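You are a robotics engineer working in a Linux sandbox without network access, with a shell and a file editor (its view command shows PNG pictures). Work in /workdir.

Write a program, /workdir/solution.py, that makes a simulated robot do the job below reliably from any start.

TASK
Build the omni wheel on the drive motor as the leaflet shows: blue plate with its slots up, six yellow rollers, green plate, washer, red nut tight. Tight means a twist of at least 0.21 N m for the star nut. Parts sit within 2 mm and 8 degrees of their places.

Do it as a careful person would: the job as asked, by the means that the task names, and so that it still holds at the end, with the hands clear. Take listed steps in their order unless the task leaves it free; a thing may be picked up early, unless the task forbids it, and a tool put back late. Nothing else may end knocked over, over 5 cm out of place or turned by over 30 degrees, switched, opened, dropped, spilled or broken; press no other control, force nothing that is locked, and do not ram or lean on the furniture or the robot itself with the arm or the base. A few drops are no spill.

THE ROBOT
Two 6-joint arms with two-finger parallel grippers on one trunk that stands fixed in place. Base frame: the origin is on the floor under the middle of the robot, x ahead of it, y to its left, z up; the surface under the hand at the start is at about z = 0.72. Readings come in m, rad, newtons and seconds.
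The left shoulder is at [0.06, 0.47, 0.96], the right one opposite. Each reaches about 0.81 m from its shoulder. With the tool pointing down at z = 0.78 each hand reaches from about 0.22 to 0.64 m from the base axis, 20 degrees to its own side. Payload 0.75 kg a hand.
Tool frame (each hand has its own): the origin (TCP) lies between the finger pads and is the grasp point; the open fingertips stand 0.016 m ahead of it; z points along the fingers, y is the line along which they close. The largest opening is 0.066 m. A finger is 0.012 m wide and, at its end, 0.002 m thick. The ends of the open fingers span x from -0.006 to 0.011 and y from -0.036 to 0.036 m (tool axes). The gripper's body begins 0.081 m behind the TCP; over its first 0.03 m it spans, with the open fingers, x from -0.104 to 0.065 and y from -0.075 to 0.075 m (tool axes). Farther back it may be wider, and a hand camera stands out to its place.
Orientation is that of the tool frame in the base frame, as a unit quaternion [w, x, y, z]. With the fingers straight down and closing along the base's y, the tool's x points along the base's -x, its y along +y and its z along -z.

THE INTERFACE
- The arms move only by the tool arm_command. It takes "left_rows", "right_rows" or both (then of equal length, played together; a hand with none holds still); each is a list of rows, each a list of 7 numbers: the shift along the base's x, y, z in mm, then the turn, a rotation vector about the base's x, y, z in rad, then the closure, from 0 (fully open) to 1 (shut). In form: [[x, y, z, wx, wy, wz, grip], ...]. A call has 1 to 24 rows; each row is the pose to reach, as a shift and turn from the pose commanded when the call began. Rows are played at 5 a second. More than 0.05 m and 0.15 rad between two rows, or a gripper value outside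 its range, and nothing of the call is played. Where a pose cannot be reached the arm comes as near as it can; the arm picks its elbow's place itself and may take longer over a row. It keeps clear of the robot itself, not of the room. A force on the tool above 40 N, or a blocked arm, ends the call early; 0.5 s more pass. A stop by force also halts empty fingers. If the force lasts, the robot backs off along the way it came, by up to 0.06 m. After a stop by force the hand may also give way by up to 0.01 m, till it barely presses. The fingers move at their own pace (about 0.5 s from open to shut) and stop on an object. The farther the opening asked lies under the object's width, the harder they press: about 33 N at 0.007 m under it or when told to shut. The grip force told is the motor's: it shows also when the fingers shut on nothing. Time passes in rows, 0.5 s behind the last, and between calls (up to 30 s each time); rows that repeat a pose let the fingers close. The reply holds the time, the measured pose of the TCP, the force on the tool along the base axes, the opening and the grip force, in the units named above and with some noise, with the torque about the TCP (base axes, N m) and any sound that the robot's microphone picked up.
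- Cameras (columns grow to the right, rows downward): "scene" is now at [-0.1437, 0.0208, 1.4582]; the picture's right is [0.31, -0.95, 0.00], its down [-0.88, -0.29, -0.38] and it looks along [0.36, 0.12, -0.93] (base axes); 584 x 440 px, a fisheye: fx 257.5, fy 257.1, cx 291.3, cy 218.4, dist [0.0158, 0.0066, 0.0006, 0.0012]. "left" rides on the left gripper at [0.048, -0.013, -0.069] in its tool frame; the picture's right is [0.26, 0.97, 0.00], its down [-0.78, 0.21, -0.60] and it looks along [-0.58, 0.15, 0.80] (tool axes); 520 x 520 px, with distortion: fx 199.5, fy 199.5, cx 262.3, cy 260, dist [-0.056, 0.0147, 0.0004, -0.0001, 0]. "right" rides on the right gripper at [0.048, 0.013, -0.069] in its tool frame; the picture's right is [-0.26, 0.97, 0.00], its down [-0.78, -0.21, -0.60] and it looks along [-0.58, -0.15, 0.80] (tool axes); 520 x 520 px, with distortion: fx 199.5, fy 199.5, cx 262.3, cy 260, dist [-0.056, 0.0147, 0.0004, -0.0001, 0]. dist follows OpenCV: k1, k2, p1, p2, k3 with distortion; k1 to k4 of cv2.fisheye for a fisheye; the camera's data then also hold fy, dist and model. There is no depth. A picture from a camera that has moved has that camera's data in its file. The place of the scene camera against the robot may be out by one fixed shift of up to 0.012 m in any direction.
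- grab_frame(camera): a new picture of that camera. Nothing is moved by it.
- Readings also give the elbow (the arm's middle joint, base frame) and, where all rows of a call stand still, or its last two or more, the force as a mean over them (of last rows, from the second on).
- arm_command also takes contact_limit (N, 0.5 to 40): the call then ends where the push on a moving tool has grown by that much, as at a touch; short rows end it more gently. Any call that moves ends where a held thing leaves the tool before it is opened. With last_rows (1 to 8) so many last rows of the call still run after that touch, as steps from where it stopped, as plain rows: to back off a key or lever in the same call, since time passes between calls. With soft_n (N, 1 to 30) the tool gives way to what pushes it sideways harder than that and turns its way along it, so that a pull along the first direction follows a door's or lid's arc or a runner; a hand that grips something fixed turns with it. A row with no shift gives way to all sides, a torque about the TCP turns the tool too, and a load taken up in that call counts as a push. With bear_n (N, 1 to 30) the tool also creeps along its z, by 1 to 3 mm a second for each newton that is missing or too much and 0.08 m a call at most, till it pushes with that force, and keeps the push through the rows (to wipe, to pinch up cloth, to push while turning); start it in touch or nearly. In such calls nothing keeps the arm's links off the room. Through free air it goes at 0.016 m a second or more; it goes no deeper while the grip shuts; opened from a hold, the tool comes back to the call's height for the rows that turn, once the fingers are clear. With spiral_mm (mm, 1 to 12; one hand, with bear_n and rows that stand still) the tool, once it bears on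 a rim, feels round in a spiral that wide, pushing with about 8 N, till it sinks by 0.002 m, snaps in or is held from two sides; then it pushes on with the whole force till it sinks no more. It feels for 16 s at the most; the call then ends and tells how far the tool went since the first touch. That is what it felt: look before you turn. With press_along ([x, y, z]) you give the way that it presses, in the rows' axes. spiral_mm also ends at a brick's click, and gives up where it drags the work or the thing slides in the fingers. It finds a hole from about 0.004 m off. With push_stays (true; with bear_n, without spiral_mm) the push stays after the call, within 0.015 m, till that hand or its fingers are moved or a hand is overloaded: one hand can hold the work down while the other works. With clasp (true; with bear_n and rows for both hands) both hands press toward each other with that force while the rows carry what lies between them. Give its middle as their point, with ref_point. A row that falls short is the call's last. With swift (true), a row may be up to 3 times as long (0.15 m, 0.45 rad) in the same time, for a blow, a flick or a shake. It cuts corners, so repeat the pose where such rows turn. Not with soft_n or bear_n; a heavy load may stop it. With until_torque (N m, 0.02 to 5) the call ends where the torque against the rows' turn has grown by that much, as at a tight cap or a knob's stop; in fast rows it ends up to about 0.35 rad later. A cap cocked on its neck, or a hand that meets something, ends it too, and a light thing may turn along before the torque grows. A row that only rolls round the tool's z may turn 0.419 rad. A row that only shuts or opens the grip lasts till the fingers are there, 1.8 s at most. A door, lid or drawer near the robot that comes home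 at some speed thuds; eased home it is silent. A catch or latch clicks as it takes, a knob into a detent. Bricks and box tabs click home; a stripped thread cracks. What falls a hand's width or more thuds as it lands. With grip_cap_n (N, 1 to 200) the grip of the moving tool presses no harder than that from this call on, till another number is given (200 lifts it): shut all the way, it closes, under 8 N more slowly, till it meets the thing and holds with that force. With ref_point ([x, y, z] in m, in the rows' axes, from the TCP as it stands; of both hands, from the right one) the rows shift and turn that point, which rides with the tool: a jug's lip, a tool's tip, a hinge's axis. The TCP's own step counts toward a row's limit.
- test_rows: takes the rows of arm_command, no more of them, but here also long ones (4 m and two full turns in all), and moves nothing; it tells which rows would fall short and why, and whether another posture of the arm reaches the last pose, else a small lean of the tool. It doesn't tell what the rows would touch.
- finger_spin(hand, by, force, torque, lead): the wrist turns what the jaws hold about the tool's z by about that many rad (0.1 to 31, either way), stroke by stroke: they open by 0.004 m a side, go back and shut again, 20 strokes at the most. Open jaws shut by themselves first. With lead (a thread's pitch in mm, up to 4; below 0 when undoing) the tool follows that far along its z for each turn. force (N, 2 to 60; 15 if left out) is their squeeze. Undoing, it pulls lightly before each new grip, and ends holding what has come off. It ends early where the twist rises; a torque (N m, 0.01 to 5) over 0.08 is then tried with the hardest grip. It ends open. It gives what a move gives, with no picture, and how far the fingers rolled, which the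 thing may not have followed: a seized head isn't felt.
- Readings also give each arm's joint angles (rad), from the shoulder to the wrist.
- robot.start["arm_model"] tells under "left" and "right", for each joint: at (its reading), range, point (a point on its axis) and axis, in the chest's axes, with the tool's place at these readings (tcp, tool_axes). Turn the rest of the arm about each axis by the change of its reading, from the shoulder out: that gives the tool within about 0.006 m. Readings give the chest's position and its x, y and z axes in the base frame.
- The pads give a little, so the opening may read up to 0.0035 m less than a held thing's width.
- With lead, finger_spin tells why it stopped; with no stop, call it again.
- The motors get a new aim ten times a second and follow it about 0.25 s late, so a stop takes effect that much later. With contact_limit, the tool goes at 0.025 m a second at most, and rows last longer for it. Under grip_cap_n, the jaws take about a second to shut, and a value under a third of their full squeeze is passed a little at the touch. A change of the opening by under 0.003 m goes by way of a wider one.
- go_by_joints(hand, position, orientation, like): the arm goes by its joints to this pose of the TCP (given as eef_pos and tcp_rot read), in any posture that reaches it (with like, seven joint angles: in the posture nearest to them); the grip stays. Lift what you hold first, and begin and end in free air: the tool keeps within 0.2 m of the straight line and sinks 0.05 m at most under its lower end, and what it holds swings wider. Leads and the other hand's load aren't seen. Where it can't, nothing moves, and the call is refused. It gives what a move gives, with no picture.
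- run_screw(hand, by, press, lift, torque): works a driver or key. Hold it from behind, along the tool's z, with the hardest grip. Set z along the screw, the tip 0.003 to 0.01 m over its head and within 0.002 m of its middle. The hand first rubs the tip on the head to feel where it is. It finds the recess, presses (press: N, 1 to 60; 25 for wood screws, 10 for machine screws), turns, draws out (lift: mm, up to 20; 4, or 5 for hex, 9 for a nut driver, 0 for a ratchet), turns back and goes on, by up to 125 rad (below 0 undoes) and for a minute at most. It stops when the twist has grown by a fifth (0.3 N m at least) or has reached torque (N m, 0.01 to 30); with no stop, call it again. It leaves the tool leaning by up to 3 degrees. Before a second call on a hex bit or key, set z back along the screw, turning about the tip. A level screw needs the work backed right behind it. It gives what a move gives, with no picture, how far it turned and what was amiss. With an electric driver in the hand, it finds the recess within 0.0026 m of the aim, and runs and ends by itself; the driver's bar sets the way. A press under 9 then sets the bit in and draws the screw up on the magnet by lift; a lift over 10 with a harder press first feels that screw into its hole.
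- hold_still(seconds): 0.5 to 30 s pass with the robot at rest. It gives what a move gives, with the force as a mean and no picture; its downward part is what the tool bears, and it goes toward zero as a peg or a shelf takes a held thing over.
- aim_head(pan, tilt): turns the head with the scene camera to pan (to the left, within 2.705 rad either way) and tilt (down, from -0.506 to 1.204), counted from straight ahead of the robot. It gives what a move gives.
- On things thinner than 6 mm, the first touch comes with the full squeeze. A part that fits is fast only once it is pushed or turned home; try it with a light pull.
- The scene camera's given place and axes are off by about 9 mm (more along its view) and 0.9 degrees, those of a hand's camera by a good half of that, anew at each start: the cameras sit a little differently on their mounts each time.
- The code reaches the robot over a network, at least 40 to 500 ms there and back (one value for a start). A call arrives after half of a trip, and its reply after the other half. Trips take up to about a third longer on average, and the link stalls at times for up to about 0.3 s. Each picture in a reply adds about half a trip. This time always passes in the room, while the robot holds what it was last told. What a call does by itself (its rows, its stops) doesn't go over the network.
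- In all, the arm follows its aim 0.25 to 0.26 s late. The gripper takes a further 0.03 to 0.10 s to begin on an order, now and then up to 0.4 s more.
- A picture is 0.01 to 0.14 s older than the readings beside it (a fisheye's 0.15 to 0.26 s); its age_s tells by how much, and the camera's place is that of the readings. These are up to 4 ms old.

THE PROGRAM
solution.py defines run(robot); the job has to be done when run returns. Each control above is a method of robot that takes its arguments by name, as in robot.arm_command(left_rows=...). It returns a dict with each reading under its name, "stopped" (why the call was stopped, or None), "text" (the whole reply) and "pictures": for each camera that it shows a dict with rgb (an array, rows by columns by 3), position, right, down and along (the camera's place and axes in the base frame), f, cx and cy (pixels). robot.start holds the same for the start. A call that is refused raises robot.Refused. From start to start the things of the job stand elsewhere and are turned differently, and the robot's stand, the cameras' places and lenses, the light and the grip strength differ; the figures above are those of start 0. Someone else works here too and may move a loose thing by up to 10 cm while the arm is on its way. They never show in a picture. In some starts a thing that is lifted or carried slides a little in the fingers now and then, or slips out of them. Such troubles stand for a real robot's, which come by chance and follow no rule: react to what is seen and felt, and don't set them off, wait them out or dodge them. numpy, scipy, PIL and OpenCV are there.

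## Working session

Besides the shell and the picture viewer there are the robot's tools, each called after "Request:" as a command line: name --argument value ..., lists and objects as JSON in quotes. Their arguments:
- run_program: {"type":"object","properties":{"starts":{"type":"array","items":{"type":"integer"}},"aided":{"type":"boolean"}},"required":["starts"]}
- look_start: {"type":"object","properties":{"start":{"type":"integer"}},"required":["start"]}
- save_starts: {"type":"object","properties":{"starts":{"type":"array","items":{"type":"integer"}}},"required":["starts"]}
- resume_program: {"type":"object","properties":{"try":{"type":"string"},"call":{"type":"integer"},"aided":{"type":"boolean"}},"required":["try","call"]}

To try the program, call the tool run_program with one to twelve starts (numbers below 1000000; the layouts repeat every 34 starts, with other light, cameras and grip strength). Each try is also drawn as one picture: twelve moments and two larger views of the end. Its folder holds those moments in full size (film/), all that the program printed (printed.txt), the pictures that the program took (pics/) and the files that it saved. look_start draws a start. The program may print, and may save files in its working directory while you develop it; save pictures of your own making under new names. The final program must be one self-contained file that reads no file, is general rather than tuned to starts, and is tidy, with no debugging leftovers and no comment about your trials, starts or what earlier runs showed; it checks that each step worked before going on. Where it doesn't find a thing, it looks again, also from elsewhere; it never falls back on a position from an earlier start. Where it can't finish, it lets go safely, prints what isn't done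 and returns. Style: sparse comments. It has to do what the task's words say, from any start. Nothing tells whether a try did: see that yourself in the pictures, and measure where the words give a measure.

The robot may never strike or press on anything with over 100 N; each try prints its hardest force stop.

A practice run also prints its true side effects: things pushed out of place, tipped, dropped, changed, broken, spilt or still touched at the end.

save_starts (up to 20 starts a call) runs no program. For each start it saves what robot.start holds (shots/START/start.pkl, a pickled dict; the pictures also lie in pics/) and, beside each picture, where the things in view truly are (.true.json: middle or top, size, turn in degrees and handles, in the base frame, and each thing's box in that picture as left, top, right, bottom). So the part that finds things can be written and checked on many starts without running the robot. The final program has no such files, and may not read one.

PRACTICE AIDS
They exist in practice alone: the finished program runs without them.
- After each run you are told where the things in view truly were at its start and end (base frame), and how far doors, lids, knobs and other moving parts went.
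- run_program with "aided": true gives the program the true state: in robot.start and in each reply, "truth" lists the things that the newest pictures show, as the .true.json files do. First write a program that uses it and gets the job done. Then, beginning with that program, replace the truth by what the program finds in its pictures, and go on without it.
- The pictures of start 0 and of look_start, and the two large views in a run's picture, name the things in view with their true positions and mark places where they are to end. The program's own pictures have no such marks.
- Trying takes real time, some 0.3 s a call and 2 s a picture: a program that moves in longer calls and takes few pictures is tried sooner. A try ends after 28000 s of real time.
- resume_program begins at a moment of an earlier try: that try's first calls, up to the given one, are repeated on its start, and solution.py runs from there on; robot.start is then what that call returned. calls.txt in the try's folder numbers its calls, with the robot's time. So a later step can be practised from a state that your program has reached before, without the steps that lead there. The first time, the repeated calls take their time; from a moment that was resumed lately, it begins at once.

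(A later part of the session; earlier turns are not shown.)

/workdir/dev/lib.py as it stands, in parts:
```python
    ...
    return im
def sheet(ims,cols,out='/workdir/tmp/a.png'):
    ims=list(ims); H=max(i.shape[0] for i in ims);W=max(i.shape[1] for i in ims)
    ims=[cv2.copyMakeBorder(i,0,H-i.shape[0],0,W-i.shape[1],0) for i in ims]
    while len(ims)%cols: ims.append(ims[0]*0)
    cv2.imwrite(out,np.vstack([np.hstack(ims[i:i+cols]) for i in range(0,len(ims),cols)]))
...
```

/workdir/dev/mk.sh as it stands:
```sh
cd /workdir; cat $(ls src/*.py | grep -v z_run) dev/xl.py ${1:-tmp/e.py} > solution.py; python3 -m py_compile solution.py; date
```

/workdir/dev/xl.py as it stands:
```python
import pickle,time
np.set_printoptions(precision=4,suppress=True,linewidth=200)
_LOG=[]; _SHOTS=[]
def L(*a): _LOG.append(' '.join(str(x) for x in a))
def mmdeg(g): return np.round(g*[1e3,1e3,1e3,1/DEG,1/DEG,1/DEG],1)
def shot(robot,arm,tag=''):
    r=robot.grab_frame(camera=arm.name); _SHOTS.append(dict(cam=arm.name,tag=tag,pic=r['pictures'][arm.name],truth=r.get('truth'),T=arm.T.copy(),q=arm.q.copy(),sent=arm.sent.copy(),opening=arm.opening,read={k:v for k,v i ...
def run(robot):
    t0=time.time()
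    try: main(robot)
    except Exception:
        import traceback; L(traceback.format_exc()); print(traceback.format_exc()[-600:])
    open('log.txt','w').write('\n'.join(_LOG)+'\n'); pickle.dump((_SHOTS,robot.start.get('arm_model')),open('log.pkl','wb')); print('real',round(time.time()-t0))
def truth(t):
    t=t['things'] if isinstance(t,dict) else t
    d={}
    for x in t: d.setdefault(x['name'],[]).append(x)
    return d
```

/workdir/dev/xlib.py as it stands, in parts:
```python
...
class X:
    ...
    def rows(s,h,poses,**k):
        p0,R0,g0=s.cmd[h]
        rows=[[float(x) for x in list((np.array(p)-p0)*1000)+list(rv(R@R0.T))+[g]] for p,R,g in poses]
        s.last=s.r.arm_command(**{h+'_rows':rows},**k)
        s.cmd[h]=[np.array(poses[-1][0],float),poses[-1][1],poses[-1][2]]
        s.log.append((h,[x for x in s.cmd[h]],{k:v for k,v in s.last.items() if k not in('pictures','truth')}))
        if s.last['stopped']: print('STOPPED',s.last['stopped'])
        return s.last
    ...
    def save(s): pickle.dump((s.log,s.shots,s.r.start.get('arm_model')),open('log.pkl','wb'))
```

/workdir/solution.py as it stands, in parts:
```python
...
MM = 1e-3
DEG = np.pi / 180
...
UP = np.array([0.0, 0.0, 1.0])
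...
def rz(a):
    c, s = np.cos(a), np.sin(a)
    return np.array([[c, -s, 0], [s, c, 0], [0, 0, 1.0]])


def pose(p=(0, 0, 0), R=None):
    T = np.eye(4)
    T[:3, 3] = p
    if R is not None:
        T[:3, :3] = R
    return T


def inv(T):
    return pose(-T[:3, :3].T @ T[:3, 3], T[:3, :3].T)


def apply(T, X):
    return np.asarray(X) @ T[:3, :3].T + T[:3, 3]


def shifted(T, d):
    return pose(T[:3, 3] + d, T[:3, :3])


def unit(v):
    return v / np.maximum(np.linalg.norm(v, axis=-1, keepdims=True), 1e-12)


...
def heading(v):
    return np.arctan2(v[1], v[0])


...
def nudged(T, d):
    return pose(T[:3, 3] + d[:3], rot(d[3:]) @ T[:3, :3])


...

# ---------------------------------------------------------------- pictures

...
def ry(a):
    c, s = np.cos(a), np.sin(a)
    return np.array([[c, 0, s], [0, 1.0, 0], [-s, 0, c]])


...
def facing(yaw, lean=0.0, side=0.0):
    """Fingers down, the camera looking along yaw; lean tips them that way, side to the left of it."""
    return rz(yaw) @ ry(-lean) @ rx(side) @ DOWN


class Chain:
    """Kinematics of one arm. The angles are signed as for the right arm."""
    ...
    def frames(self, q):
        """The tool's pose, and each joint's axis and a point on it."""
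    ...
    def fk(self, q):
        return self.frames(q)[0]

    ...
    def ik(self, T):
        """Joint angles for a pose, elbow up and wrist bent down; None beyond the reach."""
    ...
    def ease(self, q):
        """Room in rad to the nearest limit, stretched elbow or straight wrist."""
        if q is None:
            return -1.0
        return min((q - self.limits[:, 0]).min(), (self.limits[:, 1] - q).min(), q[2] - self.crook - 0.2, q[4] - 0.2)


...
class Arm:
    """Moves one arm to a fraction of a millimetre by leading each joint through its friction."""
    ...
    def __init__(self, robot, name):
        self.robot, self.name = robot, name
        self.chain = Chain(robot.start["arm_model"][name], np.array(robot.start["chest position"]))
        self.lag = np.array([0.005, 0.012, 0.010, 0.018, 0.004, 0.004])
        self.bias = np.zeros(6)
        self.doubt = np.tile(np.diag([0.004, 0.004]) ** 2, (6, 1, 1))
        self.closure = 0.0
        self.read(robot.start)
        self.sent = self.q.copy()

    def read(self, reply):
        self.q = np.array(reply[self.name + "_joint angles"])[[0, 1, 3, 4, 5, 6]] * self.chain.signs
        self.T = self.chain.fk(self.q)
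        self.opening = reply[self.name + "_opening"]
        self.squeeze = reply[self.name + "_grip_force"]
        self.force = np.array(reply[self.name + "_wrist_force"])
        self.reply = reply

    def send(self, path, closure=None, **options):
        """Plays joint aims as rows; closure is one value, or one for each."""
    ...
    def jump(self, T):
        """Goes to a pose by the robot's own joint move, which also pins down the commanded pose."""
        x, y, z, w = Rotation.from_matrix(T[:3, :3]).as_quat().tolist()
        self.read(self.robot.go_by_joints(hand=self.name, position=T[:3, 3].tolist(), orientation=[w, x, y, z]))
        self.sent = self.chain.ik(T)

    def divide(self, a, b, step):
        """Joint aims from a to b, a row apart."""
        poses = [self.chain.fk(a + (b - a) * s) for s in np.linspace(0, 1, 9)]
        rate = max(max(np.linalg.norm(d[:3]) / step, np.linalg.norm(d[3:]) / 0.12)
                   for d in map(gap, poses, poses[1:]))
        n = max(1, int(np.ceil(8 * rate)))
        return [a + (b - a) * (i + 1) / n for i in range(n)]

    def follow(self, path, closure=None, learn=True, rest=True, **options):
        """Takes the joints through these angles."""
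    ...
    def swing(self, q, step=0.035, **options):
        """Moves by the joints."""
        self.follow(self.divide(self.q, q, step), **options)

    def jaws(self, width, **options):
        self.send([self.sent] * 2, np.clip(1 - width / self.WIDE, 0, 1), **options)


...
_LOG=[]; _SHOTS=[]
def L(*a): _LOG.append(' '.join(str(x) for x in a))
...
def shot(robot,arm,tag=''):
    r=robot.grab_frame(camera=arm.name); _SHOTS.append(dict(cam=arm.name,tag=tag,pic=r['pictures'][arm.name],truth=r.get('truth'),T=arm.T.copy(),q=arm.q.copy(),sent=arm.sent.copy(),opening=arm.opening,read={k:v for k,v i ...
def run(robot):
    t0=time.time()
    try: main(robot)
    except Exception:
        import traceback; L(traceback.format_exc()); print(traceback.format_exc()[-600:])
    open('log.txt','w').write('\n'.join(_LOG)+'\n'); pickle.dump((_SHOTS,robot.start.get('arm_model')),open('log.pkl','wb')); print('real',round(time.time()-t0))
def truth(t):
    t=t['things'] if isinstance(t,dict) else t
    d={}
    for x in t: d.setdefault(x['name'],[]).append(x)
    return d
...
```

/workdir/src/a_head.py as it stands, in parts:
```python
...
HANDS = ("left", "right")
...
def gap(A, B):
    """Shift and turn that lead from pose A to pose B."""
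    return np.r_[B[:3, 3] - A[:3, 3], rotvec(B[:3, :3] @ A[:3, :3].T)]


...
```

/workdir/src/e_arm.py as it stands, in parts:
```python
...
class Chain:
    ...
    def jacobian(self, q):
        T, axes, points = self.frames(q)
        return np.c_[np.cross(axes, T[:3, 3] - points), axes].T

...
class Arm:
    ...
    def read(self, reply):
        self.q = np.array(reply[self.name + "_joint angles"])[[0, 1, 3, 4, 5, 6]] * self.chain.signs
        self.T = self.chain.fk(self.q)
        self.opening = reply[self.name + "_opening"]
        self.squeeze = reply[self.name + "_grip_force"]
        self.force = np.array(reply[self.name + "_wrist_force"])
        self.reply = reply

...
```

```bash
cd /workdir
cat > src/f_room.py <<'E'
# ---------------------------------------------------------------- keeping clear

class Block:
    """An obstacle: a box, or an upright cylinder if it has two half sizes."""

    def __init__(self, T, half, margin=0.0):
        self.back, self.half, self.margin = inv(T), np.array(half, float), margin

    def distance(self, X):
        p = np.abs(apply(self.back, X))
        if len(self.half) == 2:
            p = np.stack([np.hypot(p[..., 0], p[..., 1]), p[..., 2]], -1)
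        d = p - self.half
        return np.linalg.norm(np.maximum(d, 0), axis=-1) + np.minimum(d.max(-1), 0) - self.margin


def box(T, low, high, margin=0.0):
    low, high = np.array(low) * MM, np.array(high) * MM
    return Block(T @ pose((low + high) / 2), (high - low) / 2, margin)


def drum(T, radius, z0, z1, margin=0.0):
    return Block(T @ pose((0, 0, (z0 + z1) / 2 * MM)), (radius * MM, (z1 - z0) / 2 * MM), margin)


def lattice(xs, ys, zs, pad):
    return np.array([[x, y, z, pad] for x in xs for y in ys for z in zs]) * MM


# Rows of x, y, z and a radius, in the tool's frame; a finger's y counts outward from its pad.
FINGER = np.vstack([lattice(np.linspace(2.5 - 5 - 0.36 * h, 2.5 + 5 + 0.30 * h, 5),
                            [1 + 0.1 * h, 1 + 0.42 * min(h, 60)], [15 - h], 1 + 0.04 * h)
                    for h in (0, 3, 6, 10, 14, 19, 24, 30, 37, 45, 54, 64, 76)])
GRIPPER = np.vstack([lattice([-16, 16], np.linspace(-69, 69, 11), [-82, -102], 12),
                     lattice([-40, -60], [-15, 15], [-110, -125], 12),
                     lattice([-80], [-16, 0, 16], [-87, -125], 12),
                     lattice([-98], [-16, 0, 16], [-96, -112], 12),
                     lattice([35, 56], [-13, 13], [-72, -85], 14),
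                     lattice([0], [0], [-125, -150, -175, -200], 42)])


def hand_points(opening):
    one = FINGER + [0, opening / 2, 0, 0]
    return np.vstack([one, one * [1, -1, 1, 1], GRIPPER])


def clearance(points, blocks):
    """Least distance between rows of x, y, z, radius and the blocks."""
    return np.min([(b.distance(points[..., :3]) - points[..., 3]).min(-1) for b in blocks], 0)


def carried(T, points):
    return np.c_[apply(T, points[:, :3]), points[:, 3]]


def arm_points(chain, q, tool):
    T, _, joints = chain.frames(q)
    fore = np.c_[np.linspace(joints[2], joints[3], 8), np.full(8, 0.04)]
    return np.vstack([carried(T, tool), fore])


def room_blocks(station):
    """Wall, window sill and leaflet; station lies on the table under the leaflet's middle."""
    face = station @ pose((-0.096, 0, 0), ry(0.505))
    return [box(station, (105, -1500, -500), (600, 1500, 1500), 0.006),
            box(station, (48, -560, 265), (300, 1500, 320), 0.01),
            box(face, (0, -210, -20), (200, 210, 303), 0.002)]


def route(chain, q0, q1, tool, blocks, room=0.012):
    """Joint angles to pass on a clear way from q0 to q1, or None."""
    def free(q):
        return clearance(arm_points(chain, q, tool), blocks)

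    def drawn_back(q, back, up):
        T = chain.fk(q)
        inward = unit((chain.shoulder - T[:3, 3]) * [1, 1, 0])
        return chain.ik(shifted(T, up * UP + back * inward))

    def clear(a, b):
        n = 2 + int(np.abs(b - a) @ [60, 60, 40, 20, 20, 10])
        qs = np.linspace(a, b, n)
        points = np.array([arm_points(chain, q, tool) for q in qs])
        # Close to either end the way may be as narrow as it is there.
        need = room
        for end, slack in ends:
            away = np.linalg.norm(points[:, :, :3] - end[:, :3], axis=-1).max(1)
            need = np.minimum(need, min(slack, room) - 0.001 + 0.15 * away)
        return (clearance(points, blocks) >= need).all()

    ends = [(arm_points(chain, q, tool), free(q)) for q in (q0, q1)]
    offs = [(0, 0), (0, 0.03), (0.03, 0.05), (0.0, 0.08), (0.06, 0.08), (0.05, 0.14), (0.12, 0.06), (0.12, 0.14),
            (0.2, 0.17)]
    stops = []
    for q in (q0, q1):
        near = [(np.hypot(*off), drawn_back(q, *off)) for off in offs]
        stops.append([(cost, s) for cost, s in near if chain.ease(s) > -0.1 and (cost == 0 or clear(q, s))])
    for _, a, b in sorted(((c0 + c1, a, b) for c0, a in stops[0] for c1, b in stops[1]), key=lambda w: w[0]):
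        if clear(a, b):
            return [a, b, q1]
    return None


E
cat > tmp/e.py <<'E'
def main(robot):
    T=truth(robot.start['truth']); A=Arm(robot,'right'); B=Arm(robot,'left'); rng=np.random.default_rng(1)
    for a in (A,B):
        a.jump(shifted(a.T,[0,0,0.02])); a.swing(a.chain.ik(pose([0.27,a.chain.shoulder[1],1.0],facing(0))))
    robot.aim_head(pan=0,tilt=0.9); r=robot.grab_frame(camera='scene'); T=truth(r['truth']); _SHOTS.append(dict(cam='scene',tag='scene',pic=r['pictures']['scene'],truth=r['truth']))
    l=T['wheel leaflet'][0]; S=pose([*l['centre'][:2],0.72],rz((l['yaw']+90)*DEG)); M=S@pose([-0.085,-0.287,0])
    blocks=room_blocks(S)+[drum(M,20,0,130,0.025),box(S,(-900,-900,-100),(900,900,30),0.015)]
    for b in blocks[:3]: b.margin+=0.012
    tool=hand_points(0.066)
    def go(a,G):
        q=a.chain.ik(G)
        if a.chain.ease(q)<0 or clearance(arm_points(a.chain,q,tool),blocks)<0: return False
        w=route(a.chain,a.q,q,tool,blocks)
        if w is None: L('no route'); return False
        P=[];p=a.q
        for x in w: P+=a.divide(p,x,0.035) if np.abs(p-x).max()>1e-3 else []; p=x
        a.follow(P,rest=False); return True
    def views(a,name,p,specs):
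        az=heading(p-a.chain.shoulder); n=0
        for roll,lean,side,d,off in specs:
            for k in range(12):
                R=facing(az,lean+0.08*(k//2),side*(1-k/14))@rz(roll); G=pose(p-R@[off,0,d+0.008*(k%2)+0.003*k],R)
                if go(a,G): shot(robot,a,name); n+=1; break
        L(name,a.name,n,a.reply['clock'])
    a=A; P=np.array([0.35,-0.15,0.92]); go(a,pose(P,facing(heading(P-a.chain.shoulder),0.35))); q0=a.sent.copy(); D=[]
    def rec(mode,rows): a.send(rows); D.append(np.r_[mode,a.reply['clock'],rows[-1],a.q])
    sg=np.array([1,1,-1,1,1,1.]); w=np.array([6,12,9,13,4,4])*1e-3
    x=q0+sg*0.03; rec(-1,[x]*4)
    for mode,st in enumerate((1.3e-3,4e-3,12e-3)):
        for i in range(12): x=x+sg*st*(1+0.3*rng.uniform(-1,1,6)); rec(mode,[x]*3)
    for i in range(4): rec(3,[x]*3)
    rec(-1,a.divide(x,q0,0.03)+[q0])
    for mode,n in((4,1),(5,6)):
        for i in range(12):
            s=(-1)**i; e=q0+s*(w+0.005)*sg; rec(mode,list(np.linspace(a.sent,e,n+1)[1:])+[e]*4)
    np.save('D.npy',np.array(D))
    go(a,pose([0.33,-0.3,0.83],facing(0.5,0.0)))
    for o in(0.066,0.05,0.036,0.022,0.01,0.0): a.jaws(o); a.send([a.sent]*3); shot(robot,a,'fing')
    a.jaws(0.066)
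    sp=[(0,0.0,0,0.07,0.0),(0,0.45,0,0.07,0.0),(1.2,0.15,0.2,0.07,0.01),(-1.4,0.15,-0.2,0.07,0.01),(0.2,-0.4,0,0.07,0.02)]
    for name in('slotted plate','thick washer','cover plate','star nut'):
        p=np.array(T[name][0]['centre']); views(A,name,p,sp[:3] if name[0:2]=='sl' else sp)
    ms=[(0,0.3,0,0.07,0.0),(0,0.7,0,0.06,0.0),(1.2,0.4,0.2,0.07,0.01),(-1.4,0.4,-0.2,0.07,0.01),(0.,0.8,0.4,0.06,0.02),(0.,0.8,-0.4,0.06,0.02)]
    views(A,'motor',M[:3,3]+[0,0,0.11],ms)
    R=sorted((np.array(t['centre']) for t in T['wheel roller']),key=lambda p:p[1])
    views(A,'wheel roller',R[0],sp)
    go(A,pose([0.27,-0.47,1.0],facing(0)))
    views(B,'motor',M[:3,3]+[0,0,0.11],ms)
    for p in R[-2:]: views(B,'wheel roller',p,sp[:4])
    views(B,'slotted plate',np.array(T['slotted plate'][0]['centre']),sp[:3])
    go(B,pose([0.33,0.3,0.83],facing(-0.5,0.0)))
    for o in(0.066,0.04,0.02,0.0): B.jaws(o); B.send([B.sent]*3); shot(robot,B,'fing')
E
sh dev/mk.sh
cat > dev/fake.py <<'E'
# kinematic stand-in for the robot, to catch plain errors before a try
import pickle,json,sys,numpy as np,importlib.util,os
from scipy.spatial.transform import Rotation as Ro
spec=importlib.util.spec_from_file_location('sol','/workdir/solution.py'); S=importlib.util.module_from_spec(spec); spec.loader.exec_module(S)
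class R:
    class Refused(Exception): pass
    def __init__(s,n):
        s.start=pickle.load(open(f'/workdir/shots/{n}/start.pkl','rb')); s.tr=json.load(open(f'/workdir/shots/{n}/pics/000_scene.true.json')); s.start['truth']=s.tr; s.r=dict(s.start); s.t=0;s.n=0
        s.ch={h:S.Chain(s.start['arm_model'][h],np.array(s.start['chest position'])) for h in('left','right')}
        s.T={h:s.ch[h].fk(np.array(s.r[h+'_joint angles'])[[0,1,3,4,5,6]]*s.ch[h].signs) for h in s.ch}
    def put(s,h,T):
        s.T[h]=T; s.r[h+'_joint angles']=np.insert(s.ch[h].ik(T)*s.ch[h].signs,2,0).tolist(); s.r['clock']=s.t; s.r['stopped']=None; return dict(s.r)
    def go_by_joints(s,hand,position,orientation): return s.put(hand,S.pose(position,Ro.from_quat(np.roll(orientation,-1)).as_matrix()))
    def arm_command(s,**k):
        for h in s.ch:
            if h+'_rows' in k:
                r=np.array(k[h+'_rows']); d=np.diff(np.vstack([np.zeros(7),r]),axis=0); assert len(r)<=24 and np.linalg.norm(d[:,:3],axis=1).max()<50 and np.linalg.norm(d[:,3:6],axis=1).max()<0.15,d
                s.t+=0.2*len(r)+0.6; out=s.put(h,S.nudged(s.T[h],r[-1,:6]*[1e-3,1e-3,1e-3,1,1,1]))
        return out
    def aim_head(s,**k): return dict(s.r)
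    def grab_frame(s,camera): s.n+=1; return dict(pictures=s.start['pictures'],truth=s.tr)
os.chdir('/workdir/tmp')
for n in sys.argv[1:]:
    S._LOG.clear(); S._SHOTS.clear(); r=R(n); S.run(r); print('\n'.join(S._LOG)); print('sim',r.t,'pics',r.n)
E
python3 dev/fake.py 5 15 7
```

```text
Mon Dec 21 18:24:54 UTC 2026
real 23
slotted plate right 3 134.59999999999997
thick washer right 4 149.39999999999998
no route
cover plate right 4 164.0
no route
no route
no route
no route
star nut right 2 178.20000000000002
motor right 6 201.60000000000002
wheel roller right 4 216.20000000000005
motor left 6 245.60000000000008
wheel roller left 3 258.20000000000005
wheel roller left 3 270.6
slotted plate left 2 279.0
sim 292.19999999999993 pics 48
by_joints(s,hand,position,orientation): return s.put(hand,S.pose(position,Ro.from_quat(np.roll(orientation,-1)).as_matrix()))
                                                          ~~~~~^^^^^^^^^^^^^^^^^^^^^^^^^^^^^^^^^^^^^^^^^^^^^^^^^^^^^^^^^^^^^^^^^^^^^^^^^
  File "/workdir/dev/fake.py", line 12, in put
    s.T[h]=T; s.r[h+'_joint angles']=np.insert(s.ch[h].ik(T)*s.ch[h].signs,2,0).tolist(); s.r['clock']=s.t; s.r['stopped']=None; return dict(s.r)
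                                               ~~~~~~~~~~~~~^~~~~~~~~~~~~~
TypeError: unsupported operand type(s) for *: 'NoneType' and 'float'

real 0
Traceback (most recent call last):
  File "/workdir/solution.py", line 658, in run
    try: main(robot)
         ~~~~^^^^^^^
  File "/workdir/solution.py", line 670, in main
    a.jump(shifted(a.T,[0,0,0.02])); a.swing(a.chain.ik(pose([0.27,a.chain.shoulder[1],1.0],facing(0))))
    ~~~~~~^^^^^^^^^^^^^^^^^^^^^^^^^
  File "/workdir/solution.py", line 487, in jump
    self.read(self.robot.go_by_joints(hand=self.name, position=T[:3, 3].tolist(), orientation=[w, x, y, z]))
              ~~~~~~~~~~~~~~~~~~~~~~~^^^^^^^^^^^^^^^^^^^^^^^^^^^^^^^^^^^^^^^^^^^^^^^^^^^^^^^^^^^^^^^^^^^^^^
  File "/workdir/dev/fake.py", line 13, in go_by_joints
    def go_by_joints(s,hand,position,orientation): return s.put(hand,S.pose(position,Ro.from_quat(np.roll(orientation,-1)).as_matrix()))
                                                          ~~~~~^^^^^^^^^^^^^^^^^^^^^^^^^^^^^^^^^^^^^^^^^^^^^^^^^^^^^^^^^^^^^^^^^^^^^^^^^
  File "/workdir/dev/fake.py", line 12, in put
    s.T[h]=T; s.r[h+'_joint angles']=np.insert(s.ch[h].ik(T)*s.ch[h].signs,2,0).tolist(); s.r['clock']=s.t; s.r['stopped']=None; return dict(s.r)
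                                               ~~~~~~~~~~~~~^~~~~~~~~~~~~~
TypeError: unsupported operand type(s) for *: 'NoneType' and 'float'

sim 2.0 pics 0
real 22
slotted plate right 2 132.99999999999994
thick washer right 4 147.99999999999997
cover plate right 3 159.79999999999998
star nut right 4 176.39999999999998
motor right 6 198.99999999999997
no route
no route
no route
no route
wheel roller right 4 213.99999999999997
motor left 6 243.8
wheel roller left 3 256.4
wheel roller left 3 269.19999999999993
slotted plate left 3 278.5999999999999
sim 291.9999999999999 pics 49
```

```bash
cd /workdir && python3 - <<'E'
exec(open('dev/lib.py').read())
np.set_printoptions(precision=2)
Q=[];C=[]
for s in range(34):
    st=pickle.load(open(f'shots/{s}/start.pkl','rb')); t=truth(json.load(open(f'shots/{s}/pics/000_scene.true.json')))
    for h in HANDS:
        ch=Chain(st['arm_model'][h],np.array(st['chest position'])); q=np.array(st[h+'_joint angles'])[[0,1,3,4,5,6]]*ch.signs; Q.append(np.r_[q*ch.signs,ch.fk(q)[:3,3]*[1,ch.signs[0],1],st['chest position'],st[h+'_opening']])
        if 'wheel leaflet' in t:
            l=t['wheel leaflet'][0]; S=pose([*l['centre'][:2],0.72],rz((l['yaw']+90)*DEG)); C.append(clearance(arm_points(ch,q,hand_points(0.066)),room_blocks(S)))
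Q=np.array(Q); print(Q.min(0),Q.max(0),np.sort(C)[:8],sep='\n'); print(ch.limits.T, ch.ik(pose([0.27,-0.47,1.0],facing(0))))
E
sed -i 's|a.jump(shifted(a.T,\[0,0,0.02\])); a.swing(a.chain.ik(pose(\[0.27,a.chain.shoulder\[1\],1.0\],facing(0))))|a.jump(a.chain.fk(a.q+[0,-0.15,0.12,0,0.03,0])); a.swing(a.chain.ik(pose([0.27,a.chain.shoulder[1],1.0],facing(0))))|' tmp/e.py; sh dev/mk.sh; python3 dev/fake.py 15 28 | tail -24
```

```text
[ 0.08 -0.25  0.27 -0.    1.45  0.08  0.26 -0.45  0.99 -0.   -0.    0.96  0.07]
[1.13 0.94 1.81 0.   1.95 1.12 0.42 0.01 1.11 0.   0.   0.96 0.07]
[0.08 0.08 0.09 0.09 0.09 0.1  0.11 0.11]
[[-3.05 -1.82  0.03 -3.05 -1.83 -3.05]
 [ 3.05  1.22  3.11  3.05  2.2   3.05]] [-0.   -0.48  2.23 -0.    1.39 -0.  ]
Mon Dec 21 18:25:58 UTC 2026
no route
no route
no route
no route
motor right 2 156.19999999999996
wheel roller right 4 172.99999999999994
motor left 6 201.59999999999994
wheel roller left 3 214.19999999999993
wheel roller left 3 226.99999999999991
slotted plate left 0 226.99999999999991
sim 238.59999999999988 pics 36
real 26
slotted plate right 2 131.79999999999995
thick washer right 4 146.59999999999997
no route
cover plate right 4 161.59999999999997
star nut right 4 178.59999999999997
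motor right 6 202.39999999999995
wheel roller right 5 220.79999999999995
motor left 6 250.2
wheel roller left 3 262.79999999999995
wheel roller left 3 275.19999999999993
slotted plate left 2 283.5999999999999
sim 297.1999999999999 pics 50
```

Request:
run_program --starts '[5,7,28,20]' --aided true

```text
start 5: the program ran to its end; ended at 363 s after 189 calls; force stops 0; side effects: none; picture: runs/008_start5/film.png
truly, at the start (base frame, m): slotted plate middle [0.426, -0.153, 0.742], turned -101.0 degrees; wheel roller middle [0.419, -0.011, 0.73], turned -112.0 degrees; wheel roller middle [0.352, 0.008, 0.73], turned 110.0 degrees; wheel roller middle [0.382, 0.328, 0.73], turned -121.0 degrees; wheel roller middle [0.321, 0.193, 0.73], turned 63.0 degrees; wheel roller middle [0.353, 0.069, 0.73], turned -79.0 degrees; wheel roller middle [0.405, 0.044, 0.73], turned 77.0 degrees; cover plate middle [0.597, -0.193, 0.728], turned 73.0 degrees; thick washer middle [0.395, -0.232, 0.741], turned -111.0 degrees; star nut middle [0.602, -0.02, 0.732], turned -172.0 degrees; roller holder middle [0.405, 0.2, 0.726], turned -90.0 degrees; plate holder middle [0.415, -0.18, 0.731], turned -111.0 degrees; wheel leaflet middle [0.591, 0.308, 0.853], turned -89.0 degrees
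truly, at the end (base frame, m): slotted plate middle [0.426, -0.153, 0.742], turned -101.0 degrees; wheel roller middle [0.419, -0.011, 0.73], turned -112.0 degrees; wheel roller middle [0.352, 0.008, 0.73], turned 110.0 degrees; wheel roller middle [0.382, 0.328, 0.73], turned -121.0 degrees; wheel roller middle [0.321, 0.193, 0.73], turned 63.0 degrees; wheel roller middle [0.353, 0.069, 0.73], turned -79.0 degrees; wheel roller middle [0.405, 0.044, 0.73], turned 77.0 degrees; cover plate middle [0.597, -0.193, 0.728], turned 73.0 degrees; thick washer middle [0.395, -0.232, 0.741], turned -111.0 degrees; star nut middle [0.602, -0.02, 0.732], turned -172.0 degrees; roller holder middle [0.405, 0.2, 0.726], turned -90.0 degrees; wheel leaflet middle [0.591, 0.308, 0.853], turned -89.0 degrees; plate holder middle [0.415, -0.18, 0.731], turned -111.0 degrees
real 433

start 7: the program ran to its end; ended at 366 s after 190 calls; force stops 0; side effects: none; picture: runs/008_start7/film.png
truly, at the start (base frame, m): slotted plate middle [0.35, -0.165, 0.742], turned -85.0 degrees; wheel roller middle [0.313, 0.287, 0.73], turned 0.0 degrees; wheel roller middle [0.361, 0.325, 0.73], turned -92.0 degrees; wheel roller middle [0.585, -0.022, 0.73], turned 13.0 degrees; wheel roller middle [0.291, 0.04, 0.73], turned 99.0 degrees; wheel roller middle [0.532, -0.148, 0.73], turned -66.0 degrees; cover plate middle [0.501, -0.385, 0.728], turned 63.0 degrees; thick washer middle [0.343, -0.249, 0.741], turned -95.0 degrees; star nut middle [0.311, -0.338, 0.732], turned -5.0 degrees; roller holder middle [0.355, 0.15, 0.726], turned -90.0 degrees; plate holder middle [0.347, -0.194, 0.731], turned -95.0 degrees; wheel leaflet middle [0.541, 0.255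, 0.853], turned -90.0 degrees
truly, at the end (base frame, m): slotted plate middle [0.35, -0.165, 0.742], turned -85.0 degrees; wheel roller middle [0.313, 0.287, 0.73], turned 0.0 degrees; wheel roller middle [0.361, 0.325, 0.73], turned -92.0 degrees; wheel roller middle [0.57, -0.074, 0.73], turned 137.0 degrees; wheel roller middle [0.532, -0.148, 0.73], turned -66.0 degrees; cover plate middle [0.501, -0.385, 0.728], turned 63.0 degrees; thick washer middle [0.343, -0.249, 0.741], turned -95.0 degrees; star nut middle [0.311, -0.338, 0.732], turned -5.0 degrees; roller holder middle [0.355, 0.15, 0.726], turned -90.0 degrees; wheel leaflet middle [0.541, 0.255, 0.853], turned -90.0 degrees; plate holder middle [0.347, -0.194, 0.731], turned -95.0 degrees
real 431

start 28: the program ran to its end; ended at 310 s after 166 calls; force stops 0; side effects: none; picture: runs/008_start28/film.png
truly, at the start (base frame, m): slotted plate middle [0.345, -0.206, 0.742], turned -79.0 degrees; wheel roller middle [0.34, 0.03, 0.73], turned -114.0 degrees; wheel roller middle [0.36, -0.06, 0.73], turned -89.0 degrees; wheel roller middle [0.266, 0.136, 0.73], turned 116.0 degrees; wheel roller middle [0.318, 0.302, 0.73], turned -107.0 degrees; wheel roller middle [0.315, -0.029, 0.73], turned -114.0 degrees; cover plate middle [0.534, -0.193, 0.728], turned -172.0 degrees; thick washer middle [0.346, -0.291, 0.741], turned -89.0 degrees; star nut middle [0.472, -0.363, 0.732], turned -121.0 degrees; roller holder middle [0.355, 0.15, 0.726], turned -90.0 degrees; plate holder middle [0.345, -0.236, 0.731], turned -89.0 degrees; wheel leaflet middle [0.541, 0.255, 0.853], turned -90.0 degrees
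truly, at the end (base frame, m): slotted plate middle [0.345, -0.206, 0.742], turned -79.0 degrees; wheel roller middle [0.34, 0.03, 0.73], turned -114.0 degrees; wheel roller middle [0.36, -0.06, 0.73], turned -89.0 degrees; wheel roller middle [0.266, 0.136, 0.73], turned 116.0 degrees; wheel roller middle [0.581, -0.048, 0.73], turned 153.0 degrees; wheel roller middle [0.315, -0.029, 0.73], turned -114.0 degrees; cover plate middle [0.534, -0.193, 0.728], turned -172.0 degrees; thick washer middle [0.346, -0.291, 0.741], turned -89.0 degrees; star nut middle [0.472, -0.363, 0.732], turned -121.0 degrees; roller holder middle [0.355, 0.15, 0.726], turned -90.0 degrees; wheel leaflet middle [0.541, 0.255, 0.853], turned -90.0 degrees; plate holder middle [0.345, -0.236, 0.731], turned -89.0 degrees
   ~~~~~~~~^^^^^^^^^^^^^^
  File "solution.py", line 511, in follow
    self.send(aims, closure, **options)
    ~~~~~~~~~^^^^^^^^^^^^^^^^^^^^^^^^^^
  File "solution.py", line 477, in send
    self.read(self.robot.arm_command(**{self.name + "_rows": rows}, **options))
              ~~~~~~~~~~~~~~~~~~~~~~^^^^^^^^^^^^^^^^^^^^^^^^^^^^^^^^^^^^^^^^^^
           ~~~~~~~~~~~~^^
Refused: row 24 steps farther than a row can; nothing moved

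real 350

start 20: the program ran to its end; ended at 346 s after 195 calls; force stops 0; side effects: none; picture: runs/008_start20/film.png
truly, at the start (base frame, m): slotted plate middle [0.418, -0.165, 0.742], turned -73.0 degrees; wheel roller middle [0.426, 0.122, 0.73], turned 32.0 degrees; wheel roller middle [0.426, 0.241, 0.74], turned -126.0 degrees; wheel roller middle [0.416, 0.052, 0.73], turned -13.0 degrees; wheel roller middle [0.313, 0.145, 0.731], turned 120.0 degrees; wheel roller middle [0.464, -0.102, 0.73], turned 174.0 degrees; wheel roller middle [0.338, 0.085, 0.73], turned -61.0 degrees; cover plate middle [0.56, -0.184, 0.728], turned 122.0 degrees; thick washer middle [0.428, -0.25, 0.741], turned -83.0 degrees; star nut middle [0.364, -0.038, 0.732], turned 66.0 degrees; roller holder middle [0.404, 0.239, 0.726], turned -85.0 degrees; wheel leaflet middle [0.578, 0.308, 0.853], turned -93.0 degrees; plate holder middle [0.422, -0.195, 0.731], turned -83.0 degrees
truly, at the end (base frame, m): slotted plate middle [0.418, -0.165, 0.742], turned -73.0 degrees; wheel roller middle [0.313, 0.145, 0.731], turned 120.0 degrees; wheel roller middle [0.464, -0.102, 0.73], turned 174.0 degrees; wheel roller middle [0.338, 0.085, 0.73], turned -61.0 degrees; cover plate middle [0.56, -0.184, 0.728], turned 122.0 degrees; thick washer middle [0.428, -0.25, 0.741], turned -83.0 degrees; star nut middle [0.364, -0.038, 0.732], turned 66.0 degrees; roller holder middle [0.404, 0.239, 0.726], turned -85.0 degrees; wheel leaflet middle [0.578, 0.308, 0.853], turned -93.0 degrees; plate holder middle [0.422, -0.195, 0.731], turned -83.0 degrees
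real 422
```

```bash
cd /workdir; cat > tmp/t.py <<'E'
import numpy as np
np.set_printoptions(precision=1,suppress=True,linewidth=220)
for s in(5,7,28,20):
    D=np.load(f'runs/008_start{s}/D.npy'); m=D[:,0]; e=(D[:,2:8]-D[:,8:14])*1e3
    for mode in(0,1,2,3): print(s,mode,'mean',e[m==mode].mean(0),'sd',e[m==mode].std(0),'sd diff',np.diff(e[m==mode],axis=0).std(0)/2**.5)
    for mode in(4,5):
        E=e[m==mode]; print(s,mode,'lag',(E[2::2].mean(0)-E[1::2].mean(0))/2,'bias',(E[2::2].mean(0)+E[1::2].mean(0))/2,'sd',np.sqrt((E[2::2].var(0,ddof=1)+E[1::2].var(0,ddof=1))/2))
D=np.load(f'runs/008_start5/D.npy'); print(np.c_[D[:,:2],(D[:,2:8]-D[:,8:14])*1e3][:42])
E
python3 tmp/t.py; cat runs/008_start5/log.txt
```

```text
5 0 mean [  3.4  -6.9 -14.    3.2  -3.9   3.1] sd [1.1 0.9 1.5 3.1 1.9 3.6] sd diff [0.8 0.7 0.8 2.5 1.6 2. ]
5 1 mean [  2.9  -5.6 -18.1   3.5  -1.8   3.6] sd [1.6 1.2 1.1 3.3 1.8 2.3] sd diff [1.8 1.1 1.1 3.3 1.5 2. ]
5 2 mean [  2.8  -7.4 -16.1   3.7  -1.    3.9] sd [1.7 1.6 2.1 2.3 2.2 2.5] sd diff [1.6 1.2 2.4 2.6 2.6 3. ]
5 3 mean [  3.4  -6.3 -15.9   0.   -0.1   6.2] sd [0.  0.  1.1 0.9 0.  0. ] sd diff [0.  0.  0.6 0.7 0.  0. ]
5 4 lag [ 2.5 10.1 -8.8  3.7  0.8  3. ] bias [ -2.  -16.6 -10.2   2.7  -0.8  -0.5] sd [2.2 2.4 3.  3.6 2.8 4.6]
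5 5 lag [  3.9  11.2 -10.3   1.9   2.    3. ] bias [  0.1 -17.5  -7.5   0.5  -4.6   1.5] sd [1.4 1.3 1.7 3.9 3.3 3.9]
7 0 mean [  3.8  -3.8 -18.6   2.    2.    4.2] sd [1.5 1.  2.2 3.5 3.4 4.5] sd diff [1.1 0.8 0.6 2.5 1.5 3.3]
7 1 mean [  3.5  -5.5 -17.5   3.7  -1.9   2.5] sd [1.9 1.8 2.3 3.2 3.4 2. ] sd diff [2.1 1.7 1.9 3.3 3.1 1.8]
7 2 mean [  3.5  -4.8 -18.7   3.4   0.9   5.8] sd [1.2 2.2 3.  1.7 3.1 3.9] sd diff [1.  1.2 2.2 1.4 3.1 3.7]
7 3 mean [  2.6  -7.6 -15.5   4.5   1.6   1.7] sd [0.  0.  1.1 0.  0.  0.9] sd diff [0.  0.  0.6 0.  0.  0.7]
7 4 lag [ 2.7 10.7 -8.2  2.9  1.5  3. ] bias [ -0.3 -15.4  -9.9   0.9  -2.7   0.3] sd [2.2 1.  1.6 4.2 3.  4.6]
7 5 lag [ 3.3 10.8 -8.   2.7  0.9  1.7] bias [  0.3 -16.3  -9.1  -0.3  -3.6   1. ] sd [1.8 1.6 2.4 2.3 2.7 3.8]
28 0 mean [  4.3  -5.6 -15.6   3.1   0.1   3.4] sd [1.1 0.8 1.6 3.3 2.9 2.3] sd diff [0.9 0.9 1.3 2.6 2.2 1.4]
28 1 mean [  3.5  -6.9 -15.4   5.5  -2.7   0.3] sd [1.8 1.4 1.9 3.  2.6 4. ] sd diff [1.5 1.4 1.9 2.8 2.7 3.1]
28 2 mean [  4.3  -6.5 -16.    4.4  -0.    5.1] sd [1.5 1.8 2.4 2.6 2.7 2.9] sd diff [1.6 1.4 2.  2.6 1.9 3. ]
28 3 mean [  6.2  -4.6 -19.1  -1.5   4.8  10.2] sd [0.  0.9 0.9 1.  0.  0. ] sd diff [0.  0.7 0.7 0.7 0.  0. ]
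28 4 lag [ 4.6  9.6 -5.4  4.5  0.2  3.1] bias [  0.2 -16.8  -7.9   1.7  -3.1   0.2] sd [1.3 1.5 2.3 3.2 2.  3.6]
28 5 lag [ 6.1 10.6 -7.4  2.6  2.7  4.8] bias [ -0.7 -17.3  -9.3   3.1  -1.6  -2.1] sd [1.3 1.7 2.3 3.2 2.  2.1]
20 0 mean [  3.9  -7.1 -15.8   2.9   0.2   3.6] sd [1.5 1.2 1.4 3.1 1.2 1.2] sd diff [1.1 0.9 1.3 2.2 1.3 1.1]
20 1 mean [  4.7  -6.4 -16.7   3.7   0.3   1.5] sd [1.5 2.7 3.9 2.8 3.4 3.7] sd diff [1.3 1.  2.  2.7 2.9 2.8]
20 2 mean [  5.1  -6.8 -18.2   2.5   1.    5.1] sd [1.6 2.  2.5 2.  3.1 3.9] sd diff [1.5 2.4 3.  2.  3.7 3.9]
20 3 mean [  6.3  -8.8 -14.6   0.5  -1.2   4.3] sd [0.9 0.  1.  1.  0.  0. ] sd diff [0.7 0.  0.7 0.7 0.  0. ]
20 4 lag [ 4.3  9.9 -8.   2.6  2.1  1.6] bias [ -0.9 -15.4  -8.7   1.8  -3.9  -1.7] sd [2.7 2.2 3.1 5.3 1.7 5.7]
20 5 lag [ 6.  10.  -7.5  3.3  1.9  2.9] bias [ -0.2 -16.5  -9.7   2.3  -2.6  -1. ] sd [1.4 1.  2.7 4.2 2.4 2.6]
[[ -1.   15.3   6.   -9.7 -12.6  -1.   -5.4  12.3]
 [  0.   16.6   5.3  -8.1 -11.6   0.6  -4.2  11.6]
 [  0.   17.9   3.9  -8.8 -12.9   1.6  -2.7   7.9]
 [  0.   19.2   3.1  -7.3 -12.1   2.8  -6.7   0.1]
 [  0.   20.5   4.1  -6.2 -13.6   4.   -5.4   1.8]
 [  0.   21.8   3.8  -7.7 -14.9   5.1  -4.4   0.5]
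 [  0.   23.1   2.1  -6.7 -14.3   8.6  -3.   -1.9]
 [  0.   24.4   1.   -7.4 -12.6   9.6  -7.6  -0.3]
 [  0.   25.8   2.4  -6.3 -14.2  -1.1  -4.3   1.2]
 [  0.   27.1   3.4  -6.7 -13.6   0.4  -3.2   2.7]
 [  0.   28.4   4.5  -5.8 -15.2   2.   -1.6   4. ]
 [  0.   29.7   3.6  -5.8 -16.6   1.5  -2.1   5.1]
 [  0.   31.    3.7  -6.4 -16.1   3.1  -1.    4.4]
 [  1.   32.3   1.6  -4.6 -19.3   6.    0.4   2.4]
 [  1.   33.6  -0.6  -4.7 -17.7   9.4   0.   -1.3]
 [  1.   35.    4.2  -5.7 -19.5   3.6  -0.3   2.3]
 [  1.   36.3   2.7  -7.5 -18.3   6.4  -1.8   1.1]
 [  1.   37.6   2.7  -6.2 -18.   -1.1  -1.5   4.9]
 [  1.   38.9   3.6  -7.9 -15.7   2.5  -4.4   6.2]
 [  1.   40.2   1.8  -5.5 -18.1  -1.5  -1.    3.8]
 [  1.   41.5   6.3  -6.4 -17.8   0.3  -1.6   7.7]
 [  1.   42.9   3.5  -4.6 -19.4   4.   -0.7   4.4]
 [  1.   44.2   1.6  -5.3 -18.9   7.6  -1.1   3.6]
 [  1.   45.5   3.7  -3.6 -18.6   0.2  -5.9   5.6]
 [  1.   46.8   3.1  -5.6 -16.5   4.1  -3.6   2.7]
 [  2.   48.1   4.2  -6.6 -16.1   4.1  -2.4   7.2]
 [  2.   49.5   0.5  -6.3 -16.6   2.6  -3.1  -1.1]
 [  2.   50.8   3.3  -9.  -15.7   5.    1.1   5.3]
 [  2.   52.1   2.2  -9.7 -15.8   5.7   0.3   4.4]
 [  2.   53.4   3.   -8.1 -17.7   3.7   2.4   3.6]
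 [  2.   54.7   0.2 -10.1 -12.2   7.6  -3.2   3. ]
 [  2.   56.   -0.   -8.5 -15.1   1.5  -1.7  -0.4]
 [  2.   57.4   3.6  -7.2 -15.6   3.3  -1.5   5.6]
 [  2.   58.6   2.6  -7.4 -13.2   0.9  -4.4   4.4]
 [  2.   60.    4.9  -4.4 -20.7   2.1   2.7   6.2]
 [  2.   61.3   3.5  -5.7 -16.4   7.6  -2.3   2.4]
 [  2.   62.6   5.4  -6.3 -17.7   0.5  -0.1   6.2]
 [  3.   63.9   3.4  -6.3 -17.7   0.5  -0.1   6.2]
 [  3.   65.2   3.4  -6.3 -15.7   0.5  -0.1   6.2]
 [  3.   66.5   3.4  -6.3 -15.7   0.5  -0.1   6.2]
 [  3.   67.8   3.4  -6.3 -14.7  -1.5  -0.1   6.2]
 [ -1.   70.   -3.  -29.7   2.4  -6.   -4.4  -0.7]]
slotted plate right 3 154.0
thick washer right 4 172.9
no route
cover plate right 4 192.9
no route
no route
no route
no route
star nut right 2 213.3
motor right 6 244.5
wheel roller right 4 264.3
motor left 6 301.1
wheel roller left 3 317.2
wheel roller left 3 333.1
slotted plate left 2 345.4
```

```bash
cd /workdir && cat > tmp/t.py <<'E'
exec(open('dev/lib.py').read())
np.set_printoptions(precision=2)
Rs=[];Ts=[]
for s in(5,7,28,20):
    D=np.load(f'runs/008_start{s}/D.npy'); sh,model=pickle.load(open(f'runs/008_start{s}/log.pkl','rb')); ch=Chain(model['right'],np.array([0,0,0.96]))
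    D=D[(D[:,0]>=0)&(D[:,0]<3)][3:]; e=D[:,8:14]-D[:,2:8]; e-=e.mean(0)
    r=np.array([ch.jacobian(q)@x for q,x in zip(D[:,2:8],e)]); Rs.append(r); Ts+=[ch.fk(q) for q in D[:,2:8]]
    print(s,r.std(0)*1e3)
    if s==5:
        for q,x in zip(D[:22,2:8],r): T=ch.fk(q); print(x*1e3,(T[:3,3]*1e3).round(1),(gap(ch.fk(D[0,2:8]),T)[3:]*1e3).round(1),(Rotation.from_matrix(T[:3,:3]).as_quat()*1e3).round(1))
R=np.vstack(Rs); Ts=np.array(Ts); Ro=Rotation.from_matrix(Ts[:,:3,:3])
def sc(Q): 
    d=(Q*Ro.inv()).as_rotvec(); return np.array([np.corrcoef(d[:,i],R[:,3+i])[0,1] for i in range(3)])
rd=lambda x,u:np.round(x/u)*u
for u in(0.001,0.002,0.004,0.005,0.01,0.5*DEG,0.02):
    print(round(u,4),'rv',sc(Rotation.from_rotvec(rd(Ro.as_rotvec(),u))),'quat',sc(Rotation.from_quat(rd(Ro.as_quat(),u))),'xyz',sc(Rotation.from_euler('xyz',rd(Ro.as_euler('xyz'),u))),'XYZ',sc(Rotation.from_euler('XYZ',rd(Ro.as_euler('XYZ'),u))),'mat',sc(Rotation.from_matrix(rd(Ro.as_matrix(),u))))
for u in(0.0005,0.001,0.002): print(u,[np.corrcoef(rd(Ts[:,i,3],u)-Ts[:,i,3],R[:,i])[0,1].round(2) for i in range(3)])
E
python3 tmp/t.py
```

```text
5 [0.59 0.54 0.53 1.88 2.13 1.91]
[ 0.62 -0.12  0.86 -0.08  0.35 -2.25] [ 336.1 -128.   912.8] [0. 0. 0.] [-390.2  906.7   88.3  133.5]
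[ 0.43 -0.37 -0.19 -1.9   1.09 -2.69] [ 335.5 -127.3  912.5] [ 0.   2.  -0.4] [-389.9  906.9   88.7  132.6]
[ 0.55  0.16  0.51 -1.21 -2.6  -1.66] [ 335.  -126.7  912.4] [ 0.4  4.1 -1.3] [-389.4  907.2   89.2  131.8]
[ 0.04  0.13  0.49 -4.65 -1.33  1.58] [ 334.6 -126.3  912.2] [ 0.1  6.1 -2.2] [-388.9  907.6   89.4  130.9]
[-0.47  0.84  0.75  3.24  3.65 -3.6 ] [ 334.1 -125.6  912.1] [ 0.5  8.  -2.8] [-388.5  907.8   89.9  130.1]
[ 0.28  0.69  0.78  3.    1.45 -2.49] [ 333.7 -125.   911.9] [ 0.7 10.2 -3.9] [-387.9  908.1   90.3  129.2]
[ 0.71  0.12  0.79  2.64 -0.62 -1.67] [ 333.3 -124.4  911.9] [ 1.1 12.3 -4.7] [-387.4  908.4   90.8  128.4]
[-0.01 -0.02  0.27  1.27  0.68  0.05] [ 332.8 -123.9  911.8] [ 1.3 14.3 -5.3] [-387.   908.6   91.3  127.5]
[ 0.41  0.05  0.21  1.13 -0.86  0.02] [ 332.4 -123.3  911.7] [ 1.7 16.3 -6.2] [-386.5  908.9   91.8  126.7]
[-0.44 -0.21  0.02 -0.16 -2.33  1.44] [ 330.6 -121.3  911.1] [ 1.1 22.2 -7.1] [-385.9  909.5   92.6  123.9]
[-0.57  0.43  0.46 -0.55 -4.42  1.75] [ 328.7 -119.5  910.1] [-0.5 28.8 -6.8] [-385.8  909.9   93.2  120.6]
[ 0.06 -0.87 -0.55 -0.31  0.6  -2.38] [ 327.1 -117.3  910.2] [ 0.4 33.2 -6.7] [-385.6  910.1   94.5  118.8]
[-0.18 -0.69 -1.04 -3.3   0.29 -0.55] [ 325.5 -115.5  909.8] [ 0.3 38.  -6.9] [-385.3  910.4   95.3  116.6]
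[-0.81  0.16 -0.27  1.78  3.23 -0.48] [ 324.  -114.1  908.9] [-0.5 45.4 -9.4] [-383.8  911.4   96.3  113.2]
[-0.07 -0.3  -0.49 -2.1   1.89  1.78] [ 322.2 -112.   908.3] [-1.  51.1 -9.1] [-383.7  911.6   97.2  110.5]
[-1.14  0.5   0.03  2.94  3.15 -0.83] [ 320.1 -110.1  907.7] [-1.4 56.6 -9.4] [-383.3  912.    98.   107.9]
[ 0.63 -0.87 -0.32  0.58  1.62 -0.67] [ 318.2 -108.4  907.3] [ -1.8  62.7 -10.2] [-382.7  912.5   99.   105.1]
[-0.11 -0.69 -0.   -0.1  -0.82  0.59] [ 316.5 -106.5  906.5] [ -2.6  68.9 -10.9] [-382.1  913.    99.8  102.2]
[-0.4  -0.48 -0.22 -2.39 -2.72  3.45] [ 315.2 -105.1  906. ] [ -2.8  74.6 -13.2] [-380.8  913.8  100.6   99.6]
[-0.92 -0.89  0.46 -0.8   3.82  0.21] [ 313.  -103.   905.2] [ -3.1  81.9 -14.7] [-379.8  914.4  101.8   96.3]
[-0.05 -0.33  0.28 -0.81  0.28 -0.35] [ 311.  -101.4  904.3] [ -4.1  88.2 -14.8] [-379.4  914.8  102.5   93.3]
[ 0.54 -0.32  0.07 -0.57 -1.28  2.78] [305.  -96.7 900.9] [ -8.5 110.2 -17.4] [-377.4  916.4  104.6   82.5]
7 [0.54 0.5  0.56 2.97 2.61 3.05]
28 [0.5  0.4  0.44 2.43 2.88 3.22]
20 [0.62 0.58 0.65 2.47 1.88 2.85]
0.001 rv [ 0.09 -0.06 -0.1 ] quat [ 0.09  0.12 -0.06] xyz [-0.01  0.04 -0.02] XYZ [0.03 0.04 0.04] mat [ 0.07 -0.01  0.04]
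0.002 rv [-0.09 -0.07  0.03] quat [ 0.02 -0.12  0.06] xyz [ 0.13  0.04 -0.06] XYZ [-0.04  0.02 -0.06] mat [ 0.07 -0.13 -0.03]
0.004 rv [-0.08 -0.03  0.  ] quat [0.03 0.09 0.16] xyz [0.01 0.04 0.02] XYZ [-0.1  -0.   -0.13] mat [0.1  0.14 0.08]
0.005 rv [0.03 0.09 0.08] quat [-0.04  0.01  0.03] xyz [0.01 0.06 0.05] XYZ [ 0.03  0.15 -0.2 ] mat [-0.23  0.08 -0.07]
0.01 rv [-0.01 -0.09 -0.08] quat [ 0.11 -0.14  0.  ] xyz [ 0.16 -0.08 -0.13] XYZ [-0.17  0.08 -0.07] mat [ 0.18  0.17 -0.06]
0.0087 rv [-0.08 -0.12 -0.19] quat [0.1  0.05 0.05] xyz [-0.11  0.06 -0.05] XYZ [-0.05 -0.    0.01] mat [-0.05 -0.13 -0.13]
0.02 rv [-0.16  0.06 -0.07] quat [0.11 0.08 0.07] xyz [-0.1   0.19 -0.  ] XYZ [0.15 0.01 0.09] mat [-0.08  0.01  0.07]
0.0005 [np.float64(0.15), np.float64(0.09), np.float64(0.06)]
0.001 [np.float64(-0.03), np.float64(0.05), np.float64(0.04)]
0.002 [np.float64(-0.04), np.float64(-0.07), np.float64(-0.08)]
```

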